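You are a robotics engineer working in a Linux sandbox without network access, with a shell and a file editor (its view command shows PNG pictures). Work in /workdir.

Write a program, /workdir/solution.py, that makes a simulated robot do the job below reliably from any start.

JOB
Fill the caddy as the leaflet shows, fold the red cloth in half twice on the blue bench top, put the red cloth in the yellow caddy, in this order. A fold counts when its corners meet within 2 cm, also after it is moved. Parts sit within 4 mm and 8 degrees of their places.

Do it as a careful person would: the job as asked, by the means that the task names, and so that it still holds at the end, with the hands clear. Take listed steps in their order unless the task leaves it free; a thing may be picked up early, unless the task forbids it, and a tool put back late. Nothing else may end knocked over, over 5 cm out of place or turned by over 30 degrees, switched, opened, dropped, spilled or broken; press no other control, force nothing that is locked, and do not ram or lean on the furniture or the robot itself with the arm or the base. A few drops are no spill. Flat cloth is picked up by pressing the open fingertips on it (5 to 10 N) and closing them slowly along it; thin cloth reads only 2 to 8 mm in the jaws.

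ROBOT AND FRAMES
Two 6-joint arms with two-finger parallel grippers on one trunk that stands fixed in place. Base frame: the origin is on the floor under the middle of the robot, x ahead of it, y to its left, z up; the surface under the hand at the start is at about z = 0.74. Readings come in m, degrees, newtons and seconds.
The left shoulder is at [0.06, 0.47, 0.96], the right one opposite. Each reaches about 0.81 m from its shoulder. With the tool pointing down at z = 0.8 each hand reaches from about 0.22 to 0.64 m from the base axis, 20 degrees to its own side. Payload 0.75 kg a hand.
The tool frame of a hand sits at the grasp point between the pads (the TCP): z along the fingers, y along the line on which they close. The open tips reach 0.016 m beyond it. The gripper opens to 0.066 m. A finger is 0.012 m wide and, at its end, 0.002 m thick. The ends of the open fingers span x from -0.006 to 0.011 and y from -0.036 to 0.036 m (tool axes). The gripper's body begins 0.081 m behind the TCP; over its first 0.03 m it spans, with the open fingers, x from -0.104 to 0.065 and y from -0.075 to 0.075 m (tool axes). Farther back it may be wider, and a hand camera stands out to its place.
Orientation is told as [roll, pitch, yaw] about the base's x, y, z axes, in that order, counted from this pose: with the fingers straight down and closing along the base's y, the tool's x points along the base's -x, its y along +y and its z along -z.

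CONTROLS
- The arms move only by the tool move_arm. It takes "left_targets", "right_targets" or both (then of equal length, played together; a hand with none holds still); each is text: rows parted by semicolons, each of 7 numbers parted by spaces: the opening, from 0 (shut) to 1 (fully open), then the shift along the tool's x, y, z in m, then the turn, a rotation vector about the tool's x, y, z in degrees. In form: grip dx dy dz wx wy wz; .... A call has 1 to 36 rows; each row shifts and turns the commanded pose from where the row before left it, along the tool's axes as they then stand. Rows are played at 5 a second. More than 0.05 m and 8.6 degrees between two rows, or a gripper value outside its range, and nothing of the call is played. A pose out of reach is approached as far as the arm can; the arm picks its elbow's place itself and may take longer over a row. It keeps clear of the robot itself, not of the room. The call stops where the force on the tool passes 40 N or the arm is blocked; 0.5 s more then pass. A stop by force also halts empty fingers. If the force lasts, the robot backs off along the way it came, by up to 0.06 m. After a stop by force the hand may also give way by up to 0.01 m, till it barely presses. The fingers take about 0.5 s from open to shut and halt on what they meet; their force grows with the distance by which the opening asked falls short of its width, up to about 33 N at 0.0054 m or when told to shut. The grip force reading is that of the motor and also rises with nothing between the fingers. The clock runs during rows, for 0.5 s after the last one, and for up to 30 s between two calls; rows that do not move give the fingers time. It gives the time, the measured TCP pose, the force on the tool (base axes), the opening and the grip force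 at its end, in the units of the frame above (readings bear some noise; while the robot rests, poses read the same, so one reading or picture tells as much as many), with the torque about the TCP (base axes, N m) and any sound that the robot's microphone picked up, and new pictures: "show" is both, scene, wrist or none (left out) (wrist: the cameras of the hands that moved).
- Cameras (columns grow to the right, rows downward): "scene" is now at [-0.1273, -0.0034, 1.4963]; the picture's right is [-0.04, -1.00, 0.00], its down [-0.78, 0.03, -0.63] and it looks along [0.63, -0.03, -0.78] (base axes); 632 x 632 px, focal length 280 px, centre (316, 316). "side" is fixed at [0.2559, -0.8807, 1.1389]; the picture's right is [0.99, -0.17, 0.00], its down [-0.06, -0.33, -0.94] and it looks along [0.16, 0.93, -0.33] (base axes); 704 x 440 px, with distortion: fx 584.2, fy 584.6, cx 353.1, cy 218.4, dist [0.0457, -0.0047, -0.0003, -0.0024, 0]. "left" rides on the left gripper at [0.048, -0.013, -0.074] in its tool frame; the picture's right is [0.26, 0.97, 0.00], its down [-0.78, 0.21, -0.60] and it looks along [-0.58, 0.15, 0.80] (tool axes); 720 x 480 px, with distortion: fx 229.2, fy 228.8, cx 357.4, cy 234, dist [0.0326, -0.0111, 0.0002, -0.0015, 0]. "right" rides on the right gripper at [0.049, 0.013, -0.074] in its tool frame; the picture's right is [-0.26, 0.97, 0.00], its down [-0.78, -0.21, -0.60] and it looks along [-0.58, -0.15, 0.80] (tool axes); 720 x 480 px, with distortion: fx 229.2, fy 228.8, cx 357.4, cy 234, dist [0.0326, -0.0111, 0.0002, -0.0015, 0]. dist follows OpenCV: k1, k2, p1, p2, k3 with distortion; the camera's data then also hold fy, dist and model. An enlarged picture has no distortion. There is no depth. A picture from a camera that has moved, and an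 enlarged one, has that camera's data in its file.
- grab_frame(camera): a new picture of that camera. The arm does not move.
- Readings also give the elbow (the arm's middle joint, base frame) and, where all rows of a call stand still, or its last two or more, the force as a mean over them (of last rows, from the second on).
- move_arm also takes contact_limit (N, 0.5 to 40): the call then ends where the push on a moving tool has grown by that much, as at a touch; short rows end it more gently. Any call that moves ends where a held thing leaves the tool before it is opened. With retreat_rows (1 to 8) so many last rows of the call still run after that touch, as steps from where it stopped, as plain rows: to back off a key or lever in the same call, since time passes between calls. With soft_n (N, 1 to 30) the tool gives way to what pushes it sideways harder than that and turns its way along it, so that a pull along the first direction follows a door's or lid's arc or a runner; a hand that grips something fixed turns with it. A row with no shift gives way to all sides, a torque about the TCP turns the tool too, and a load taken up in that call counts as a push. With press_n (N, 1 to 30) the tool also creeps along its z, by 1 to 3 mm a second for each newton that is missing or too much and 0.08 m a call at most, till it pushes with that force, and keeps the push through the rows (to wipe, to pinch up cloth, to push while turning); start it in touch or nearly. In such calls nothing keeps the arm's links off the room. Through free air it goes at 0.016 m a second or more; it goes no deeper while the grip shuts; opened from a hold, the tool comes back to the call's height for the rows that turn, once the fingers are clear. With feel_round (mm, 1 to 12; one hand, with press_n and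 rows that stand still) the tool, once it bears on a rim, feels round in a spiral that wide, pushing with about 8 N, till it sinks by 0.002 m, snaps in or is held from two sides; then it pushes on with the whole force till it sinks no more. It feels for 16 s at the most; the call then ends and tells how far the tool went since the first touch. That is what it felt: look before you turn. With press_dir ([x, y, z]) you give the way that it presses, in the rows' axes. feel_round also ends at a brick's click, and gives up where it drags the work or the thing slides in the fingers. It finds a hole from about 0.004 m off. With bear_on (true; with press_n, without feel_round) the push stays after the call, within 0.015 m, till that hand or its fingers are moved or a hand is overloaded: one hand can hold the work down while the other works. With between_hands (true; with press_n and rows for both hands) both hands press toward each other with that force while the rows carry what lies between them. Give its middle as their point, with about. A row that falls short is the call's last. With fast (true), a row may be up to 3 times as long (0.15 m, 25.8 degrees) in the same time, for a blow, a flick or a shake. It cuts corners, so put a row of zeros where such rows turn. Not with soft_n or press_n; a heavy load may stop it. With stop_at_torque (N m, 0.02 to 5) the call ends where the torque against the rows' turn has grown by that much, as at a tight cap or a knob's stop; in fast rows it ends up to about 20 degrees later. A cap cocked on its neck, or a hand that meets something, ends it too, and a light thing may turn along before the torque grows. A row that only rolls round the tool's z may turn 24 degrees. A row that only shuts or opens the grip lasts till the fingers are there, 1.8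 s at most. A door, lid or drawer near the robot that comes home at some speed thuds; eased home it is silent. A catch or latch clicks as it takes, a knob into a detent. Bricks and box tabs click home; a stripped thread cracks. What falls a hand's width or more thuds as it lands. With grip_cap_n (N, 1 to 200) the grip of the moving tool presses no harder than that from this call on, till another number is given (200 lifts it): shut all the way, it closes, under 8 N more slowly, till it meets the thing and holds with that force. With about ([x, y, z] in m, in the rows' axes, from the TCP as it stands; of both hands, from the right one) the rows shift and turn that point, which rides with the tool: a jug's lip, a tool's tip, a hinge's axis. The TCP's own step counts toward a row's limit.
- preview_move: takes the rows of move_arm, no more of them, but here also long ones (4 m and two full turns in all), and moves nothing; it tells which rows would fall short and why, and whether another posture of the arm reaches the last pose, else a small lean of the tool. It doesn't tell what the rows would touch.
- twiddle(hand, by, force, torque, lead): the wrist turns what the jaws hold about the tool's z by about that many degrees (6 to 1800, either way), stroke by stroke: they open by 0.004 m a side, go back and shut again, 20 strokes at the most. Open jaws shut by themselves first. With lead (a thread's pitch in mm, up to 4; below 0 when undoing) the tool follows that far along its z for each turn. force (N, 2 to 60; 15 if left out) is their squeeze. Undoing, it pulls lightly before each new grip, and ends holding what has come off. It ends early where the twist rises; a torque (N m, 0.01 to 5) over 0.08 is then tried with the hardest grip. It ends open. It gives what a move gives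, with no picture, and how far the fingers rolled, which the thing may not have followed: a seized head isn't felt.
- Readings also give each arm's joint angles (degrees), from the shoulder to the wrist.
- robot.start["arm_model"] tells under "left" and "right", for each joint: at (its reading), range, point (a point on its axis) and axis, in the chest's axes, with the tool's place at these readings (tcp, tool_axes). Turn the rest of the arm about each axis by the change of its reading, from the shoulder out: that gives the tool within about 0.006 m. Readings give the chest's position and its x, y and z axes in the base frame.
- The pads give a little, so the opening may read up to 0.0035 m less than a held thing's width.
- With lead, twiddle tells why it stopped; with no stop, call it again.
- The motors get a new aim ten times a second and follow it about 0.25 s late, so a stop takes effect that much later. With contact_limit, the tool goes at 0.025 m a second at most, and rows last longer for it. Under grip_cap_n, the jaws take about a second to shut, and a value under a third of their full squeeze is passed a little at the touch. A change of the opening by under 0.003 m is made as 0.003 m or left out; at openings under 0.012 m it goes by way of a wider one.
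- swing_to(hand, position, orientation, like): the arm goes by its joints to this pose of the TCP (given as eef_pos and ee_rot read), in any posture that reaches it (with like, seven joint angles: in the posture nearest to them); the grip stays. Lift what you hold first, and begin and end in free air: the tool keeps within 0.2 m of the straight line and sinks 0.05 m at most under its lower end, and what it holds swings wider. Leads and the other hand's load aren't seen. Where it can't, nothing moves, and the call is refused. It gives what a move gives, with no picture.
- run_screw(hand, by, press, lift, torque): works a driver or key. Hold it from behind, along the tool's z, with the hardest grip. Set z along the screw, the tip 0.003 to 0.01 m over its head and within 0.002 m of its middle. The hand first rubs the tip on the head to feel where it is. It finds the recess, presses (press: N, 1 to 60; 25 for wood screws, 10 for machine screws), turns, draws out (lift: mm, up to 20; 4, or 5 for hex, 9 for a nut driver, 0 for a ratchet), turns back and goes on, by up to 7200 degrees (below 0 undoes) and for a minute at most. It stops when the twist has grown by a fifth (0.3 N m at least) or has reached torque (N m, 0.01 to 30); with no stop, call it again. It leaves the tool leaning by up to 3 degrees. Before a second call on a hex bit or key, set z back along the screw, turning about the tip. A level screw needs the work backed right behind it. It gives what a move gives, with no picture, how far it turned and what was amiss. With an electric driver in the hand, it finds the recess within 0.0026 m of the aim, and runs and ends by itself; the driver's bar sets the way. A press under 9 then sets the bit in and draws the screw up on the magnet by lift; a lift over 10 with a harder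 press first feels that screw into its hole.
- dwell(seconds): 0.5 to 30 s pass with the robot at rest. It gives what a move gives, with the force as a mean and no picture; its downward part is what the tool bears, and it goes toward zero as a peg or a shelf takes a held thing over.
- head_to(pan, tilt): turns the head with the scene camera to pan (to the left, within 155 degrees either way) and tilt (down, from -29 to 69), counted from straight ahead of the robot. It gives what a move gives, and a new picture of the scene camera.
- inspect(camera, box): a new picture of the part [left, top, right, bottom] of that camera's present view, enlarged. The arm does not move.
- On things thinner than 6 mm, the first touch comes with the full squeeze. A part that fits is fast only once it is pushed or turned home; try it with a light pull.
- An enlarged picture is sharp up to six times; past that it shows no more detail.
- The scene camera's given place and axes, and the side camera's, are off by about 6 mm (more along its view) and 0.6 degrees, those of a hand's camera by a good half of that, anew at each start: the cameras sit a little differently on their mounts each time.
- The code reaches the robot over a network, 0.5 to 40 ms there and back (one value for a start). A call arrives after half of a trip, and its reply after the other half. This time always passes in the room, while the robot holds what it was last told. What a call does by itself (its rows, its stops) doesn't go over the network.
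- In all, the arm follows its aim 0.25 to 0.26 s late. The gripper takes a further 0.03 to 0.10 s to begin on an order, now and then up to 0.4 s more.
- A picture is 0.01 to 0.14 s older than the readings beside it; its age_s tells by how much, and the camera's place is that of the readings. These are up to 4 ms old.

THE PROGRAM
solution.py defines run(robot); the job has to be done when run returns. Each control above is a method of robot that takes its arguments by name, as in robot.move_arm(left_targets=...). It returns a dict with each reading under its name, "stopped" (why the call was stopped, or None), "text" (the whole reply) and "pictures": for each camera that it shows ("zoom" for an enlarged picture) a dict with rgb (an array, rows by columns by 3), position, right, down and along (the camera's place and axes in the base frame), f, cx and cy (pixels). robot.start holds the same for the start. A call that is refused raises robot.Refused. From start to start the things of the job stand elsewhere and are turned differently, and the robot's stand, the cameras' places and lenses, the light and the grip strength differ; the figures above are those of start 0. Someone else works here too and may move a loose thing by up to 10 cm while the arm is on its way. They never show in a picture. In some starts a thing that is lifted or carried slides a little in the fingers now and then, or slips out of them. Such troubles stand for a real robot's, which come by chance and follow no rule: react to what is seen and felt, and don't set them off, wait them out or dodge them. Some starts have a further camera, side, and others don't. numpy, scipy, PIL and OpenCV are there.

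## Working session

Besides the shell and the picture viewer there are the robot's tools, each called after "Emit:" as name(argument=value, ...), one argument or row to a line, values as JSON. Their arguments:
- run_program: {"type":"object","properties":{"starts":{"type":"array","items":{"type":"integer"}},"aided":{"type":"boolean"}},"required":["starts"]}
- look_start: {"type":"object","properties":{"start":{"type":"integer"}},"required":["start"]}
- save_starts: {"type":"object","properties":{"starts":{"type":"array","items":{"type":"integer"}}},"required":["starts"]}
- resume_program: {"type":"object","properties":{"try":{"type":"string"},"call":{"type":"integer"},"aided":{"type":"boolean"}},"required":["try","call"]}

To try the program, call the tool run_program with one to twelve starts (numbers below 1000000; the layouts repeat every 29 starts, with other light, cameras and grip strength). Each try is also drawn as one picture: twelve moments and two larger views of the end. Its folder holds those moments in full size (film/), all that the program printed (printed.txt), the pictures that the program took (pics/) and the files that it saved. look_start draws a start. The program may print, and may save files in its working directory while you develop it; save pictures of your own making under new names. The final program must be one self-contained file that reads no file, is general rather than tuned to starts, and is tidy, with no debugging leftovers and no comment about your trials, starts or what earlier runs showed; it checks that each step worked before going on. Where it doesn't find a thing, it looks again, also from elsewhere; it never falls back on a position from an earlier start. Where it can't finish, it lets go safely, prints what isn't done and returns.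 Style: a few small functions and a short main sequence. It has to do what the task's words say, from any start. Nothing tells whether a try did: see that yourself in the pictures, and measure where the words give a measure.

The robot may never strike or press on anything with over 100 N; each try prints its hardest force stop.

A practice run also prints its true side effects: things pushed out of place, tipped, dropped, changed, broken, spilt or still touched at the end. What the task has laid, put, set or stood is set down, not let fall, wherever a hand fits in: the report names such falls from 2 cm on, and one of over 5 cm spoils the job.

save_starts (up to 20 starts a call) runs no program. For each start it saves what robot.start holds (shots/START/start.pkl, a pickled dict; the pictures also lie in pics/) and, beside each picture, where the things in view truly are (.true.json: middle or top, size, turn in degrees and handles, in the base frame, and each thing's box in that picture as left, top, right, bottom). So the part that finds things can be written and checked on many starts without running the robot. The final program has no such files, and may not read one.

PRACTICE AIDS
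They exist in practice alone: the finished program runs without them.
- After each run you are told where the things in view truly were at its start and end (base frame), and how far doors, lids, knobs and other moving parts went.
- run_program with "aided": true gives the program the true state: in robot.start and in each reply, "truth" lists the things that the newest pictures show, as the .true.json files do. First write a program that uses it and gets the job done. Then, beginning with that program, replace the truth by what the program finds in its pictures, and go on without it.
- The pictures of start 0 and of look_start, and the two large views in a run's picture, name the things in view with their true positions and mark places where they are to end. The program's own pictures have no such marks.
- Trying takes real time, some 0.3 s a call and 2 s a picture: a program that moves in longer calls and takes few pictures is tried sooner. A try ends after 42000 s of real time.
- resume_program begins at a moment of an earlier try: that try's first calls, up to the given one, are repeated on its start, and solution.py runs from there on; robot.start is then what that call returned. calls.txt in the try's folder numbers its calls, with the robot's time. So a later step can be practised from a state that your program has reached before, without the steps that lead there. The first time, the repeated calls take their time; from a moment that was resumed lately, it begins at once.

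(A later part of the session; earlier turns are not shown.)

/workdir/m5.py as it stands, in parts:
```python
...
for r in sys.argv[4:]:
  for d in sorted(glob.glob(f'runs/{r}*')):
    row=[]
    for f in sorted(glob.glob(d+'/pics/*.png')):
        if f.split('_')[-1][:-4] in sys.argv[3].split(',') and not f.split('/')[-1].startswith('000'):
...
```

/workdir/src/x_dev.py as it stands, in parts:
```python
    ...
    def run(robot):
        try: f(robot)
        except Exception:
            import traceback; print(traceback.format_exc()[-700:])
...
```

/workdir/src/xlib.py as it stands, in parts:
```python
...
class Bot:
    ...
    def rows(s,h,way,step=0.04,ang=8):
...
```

View /workdir/v/a.png

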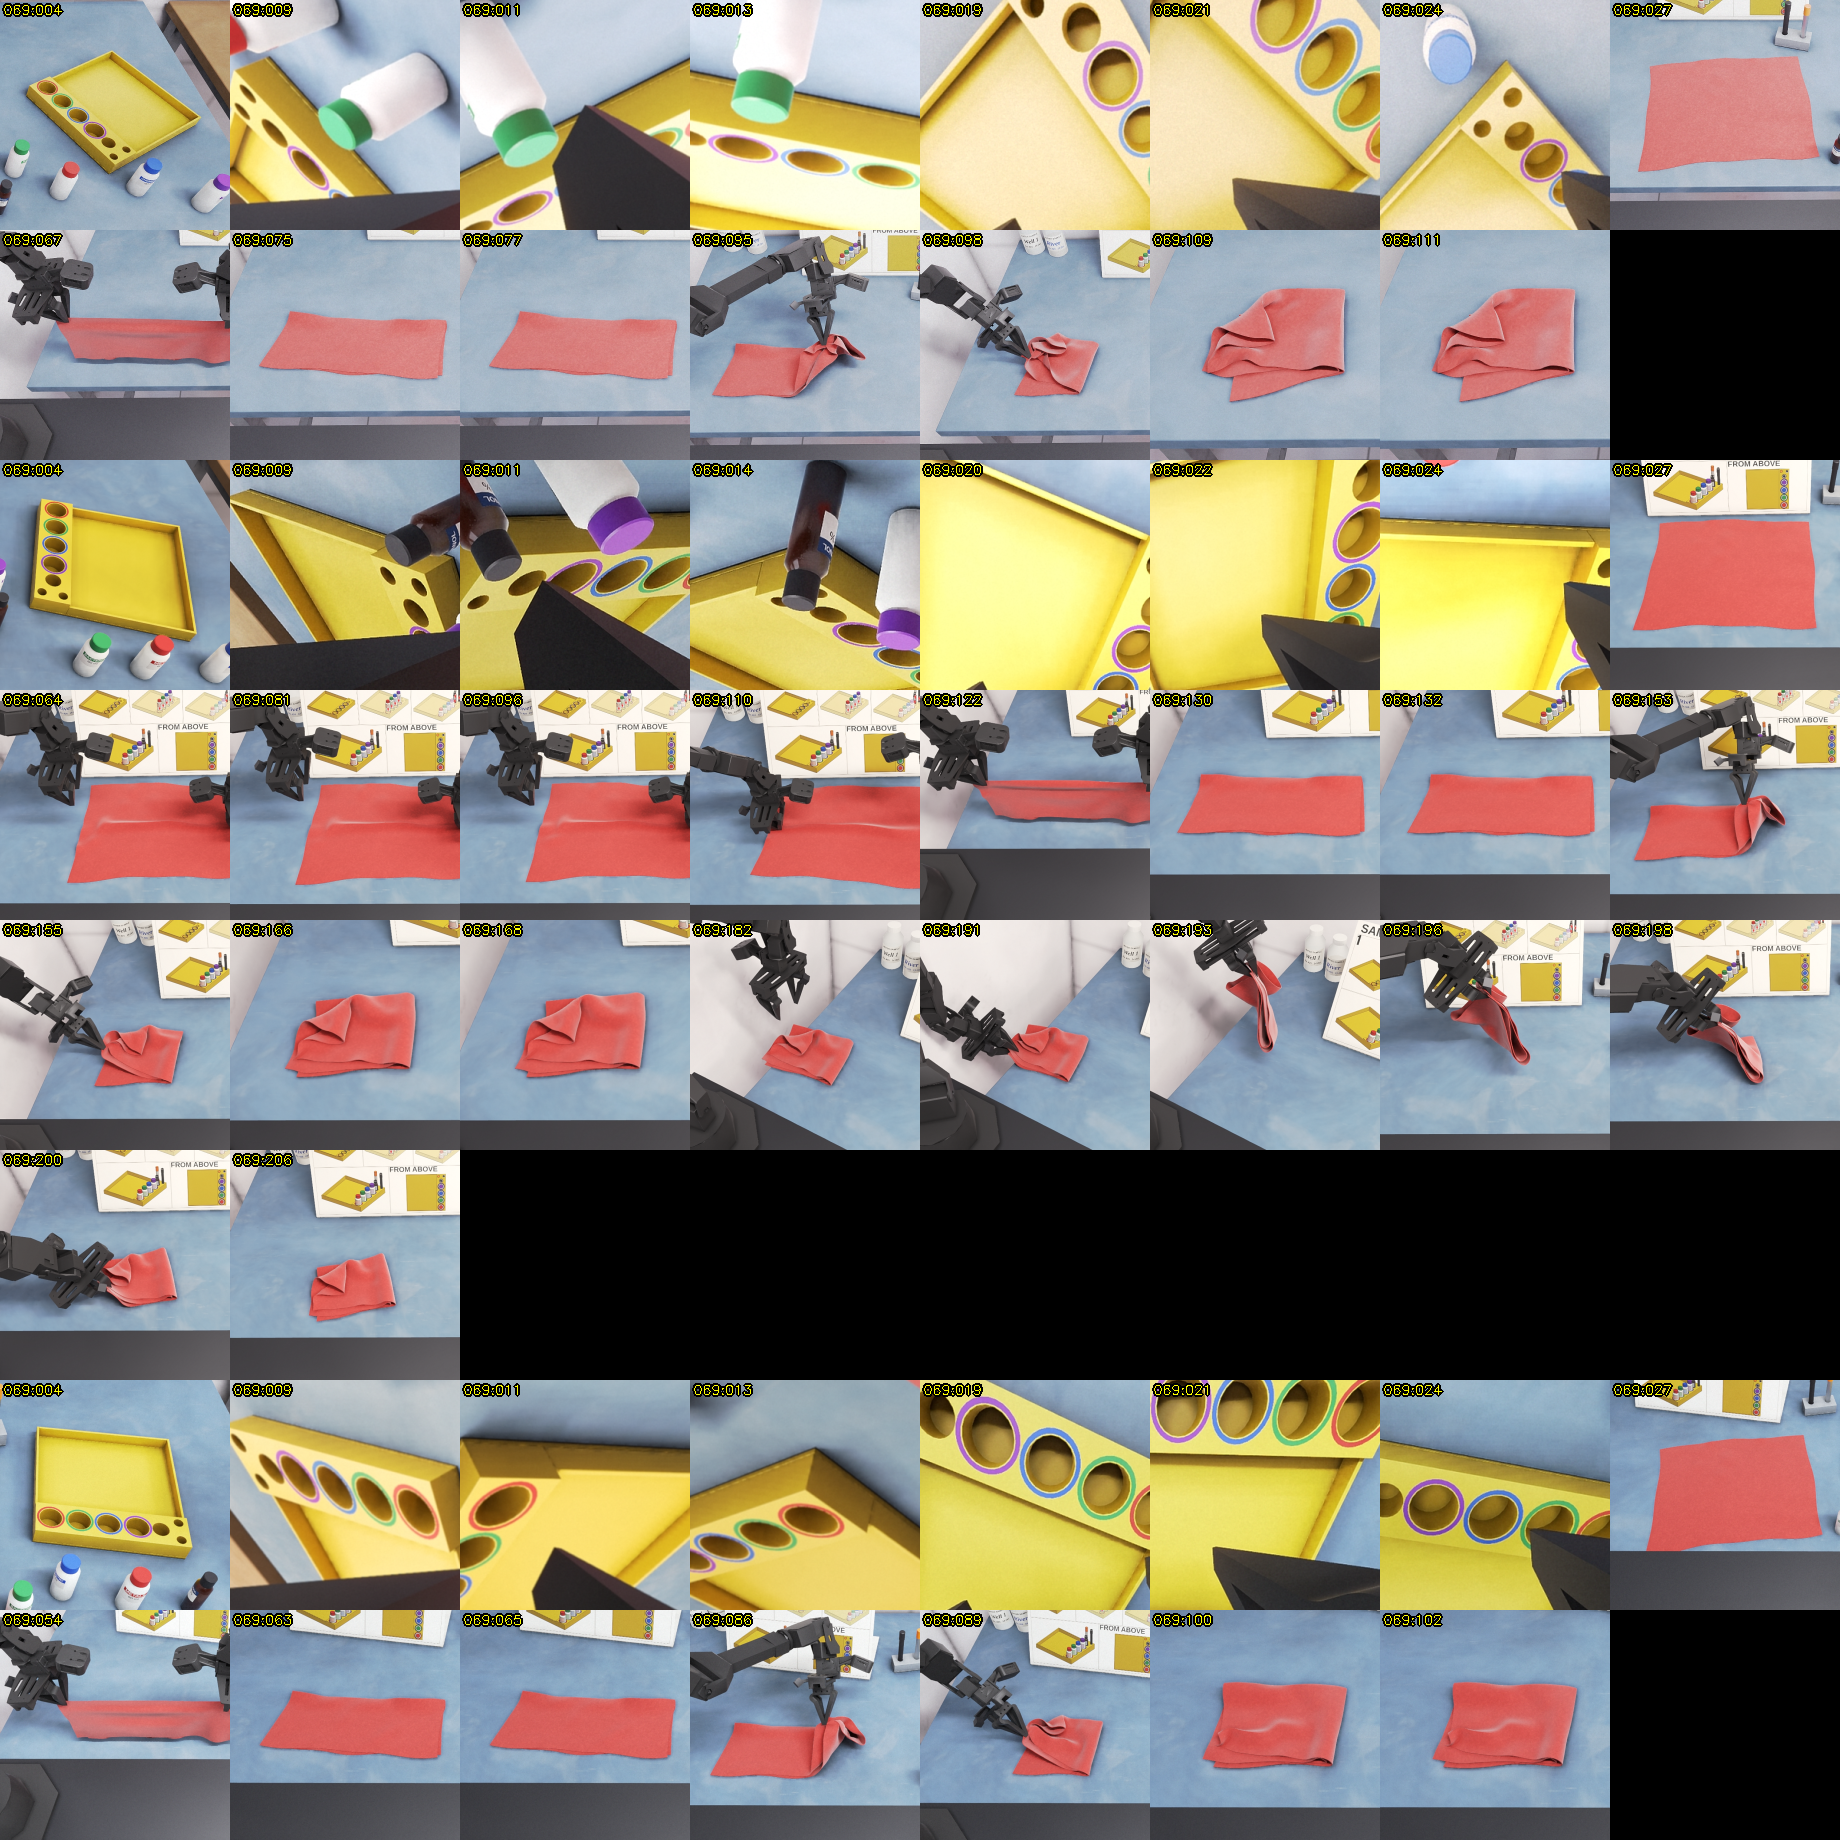

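```bash
cd /workdir && for r in $(seq -w 25 43); do echo "0$r: $(for d in runs/0$r*; do [ -f $d/log.txt ] && grep -E "SPREAD2|^2 rel" $d/log.txt | sed 's/.*SPREAD2* //' | cut -d' ' -f1 | tr '\n' ' '; done) $(ls runs/0$r*/ -d | wc -l) $(grep -ho -E "(fold2A?|flip[0-9]*|roll_over)\(cell" runs/0$r*/solution.py 2>/dev/null | tail -1)"; done; ls runs/038_start12; grep -n "^def " src_old/y_cloth.py src_old/z_cloth.py src_old/s_cloth.py | cut -c1-150; for i in 17 18 19 20 21 22 23; do tail -2 src_old/e$i.py | cut -c1-160; done
```

```text
025: 27 139 26 18 109  6 flip(cell
026: 117 229 176 108 107 17 17 390  8 flip(cell
027: 168 155 232 195  6 flip(cell
028:  10 flip(cell
029: 168  6 flip(cell
030:  1 
031:  2 flip(cell
032:  6 flip(cell
033:  1 
034: 237 141  6 flip(cell
035:  1 
036: 106 176  6 flip(cell
037: 128 97  6 flip6(cell
038: 53 49 153 179 80 229  6 flip7(cell
039: 70 170 94 152 130  8 flip7(cell
040: 158 93 197 121 56  6 flip8(cell
041: 35  1 roll_over(cell
042: 14  1 roll_over(cell
043:  1 roll_over(cell
calls.txt
film
film.png
log.txt
pics
printed.txt
solution.py
state.pkl
src_old/y_cloth.py:1:def tip_pose(point, yaw, tilt=0.0, roll=0.0):
src_old/y_cloth.py:3:def tip(arm): return (arm.hand() @ TIP)[:3, 3]
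src_old/y_cloth.py:4:def own(cell): return apply(cell.G, TRUTH['red cloth']['own_corners'])
src_old/y_cloth.py:5:def rel(cell,tag):
src_old/y_cloth.py:7:def scoop3(arm, o, E, out, op=1, roll=1.5, n=10, clear=.007, least=0, gain=150, more=3, ff=1.5, over=0):
src_old/y_cloth.py:28:def end_corners(o):
src_old/y_cloth.py:30:def slip_off(arm,P,way,op=.5,rise=.5):
src_old/y_cloth.py:35:def fold5(cell,o,inL=.024,inR=.022,top=.2,rollL=-50,rollR=35,endL=-45,tail=0,kL={},kR=dict(op=.6,roll=3,n=6,more=2,ff=1),rise=.5
src_old/z_cloth.py:1:def hover(arm,P,o):
src_old/z_cloth.py:4:def nip(cell,H,op,n=9,drift=np.zeros(3)):
src_old/z_cloth.py:16:def hang_and_lay(cell,H,way,goal,depth,pull,tag,roll=15,comb=.04,low=.008,extra=.03,opn=.45):
src_old/z_cloth.py:32:def first(cell,mid,rho,op=.7,inset=.008,n=9,off=0,**k):
src_old/z_cloth.py:43:def second(cell,o,rho,goal,op=.7,inset=.006,opR=.6,out=30,pull=.006,**k):
src_old/s_cloth.py:1:def bite(cell,a,o,O,u,w0=.06,h=.0055,n=14,cap=28,end=.012,pics=1,look=True,count=13):
src_old/s_cloth.py:23:def lift_lay(cell,a,P,u,d,top=.25,flip=1,lean=35,skew=.6,L=.225):
src_old/s_cloth.py:36:def pick(cell,o,corner=3,toward=0,inset=.022,clear=.004,arm='left',lay={},**k):
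    o=fold1(cell,(.40,.14),0,way=-1,off=.002); save(cell)
    flip(cell,L,o,Y,n=10,roll=5.5,**{21:dict(side=.018),12:dict(side=.035),19:dict(yaw=50),6:dict(side=.018,yaw=30),16:dict(side=.052),22:dict(bow=.04),23:dict(
    o=fold1(cell,(.40,.16),0,way=-1,off=.0005,skew=.003); save(cell); rel(cell,'1')
    o=fold5(cell,o)
            kind,a=V[(i+j*2+pair[0])%5]; trial(L,pair,kind,o if j==0 else None,**a)
        L.park(); o=see(cell)
            a.jaws(op+.1); a.move(eased(a,shifted(P,UP*.04)))
        a.park(); o=see(cell)
    o=first(cell,(.385,.14),rho,**kw); save(cell)
    o=second(cell,o,rho,frame(turn(UP*rad(-100)),(.39,0,BENCH+.001)),roll=5,low=.012)
    o=first(cell,(.39,.2),rho,way=-1); save(cell)
    o=flip7(cell,o,**kw)
    o=first(cell,(.39,.18 if way<0 else .12),rho,way=way); save(cell)
    o=ulay(cell,L,o,Y,(.39,.33),**kw) if way<0 else ulay(cell,R,o,-Y,(.36,-.08),**kw)
```

```bash
cd /workdir && cat > m7.py <<'E'
import sys,glob,cv2,numpy as np
# m7.py size last kinds run... : the last pictures of these kinds, one row per try
h,n=int(sys.argv[1]),int(sys.argv[2]); rows=[]
for r in sys.argv[4:]:
  for d in sorted(glob.glob(f'runs/{r}*') if '_' not in r else [f'runs/{r}']):
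    fs=[f for f in sorted(glob.glob(d+'/pics/*.png')) if f.split('_')[-1][:-4] in sys.argv[3].split(',')][-n:]; row=[]
    for f in fs:
        im=cv2.imread(f)
        if im.shape[1]>im.shape[0]: im=im[40:340,210:510]
        im=cv2.resize(im,(h,h),interpolation=cv2.INTER_AREA); t=d[5:].replace('start','')+':'+f.split('/')[-1][:3]
        cv2.putText(im,t,(3,14),0,0.4,(0,0,0),3); cv2.putText(im,t,(3,14),0,0.4,(0,255,255),1); row.append(im)
    rows.append(np.hstack(row+[np.zeros((h,h,3),np.uint8)]*(n-len(row))))
k=max(1,1900//(h*n)) if len(rows)>4 else 1; rows+=[rows[0]*0]*(-len(rows)%k)
cv2.imwrite('v/a.png',np.vstack([np.hstack(rows[i:i+k]) for i in range(0,len(rows),k)]))
E
python3 m7.py 155 3 zoom 031 032 033 034 036 037 038 039
```

```text
(no output)
```

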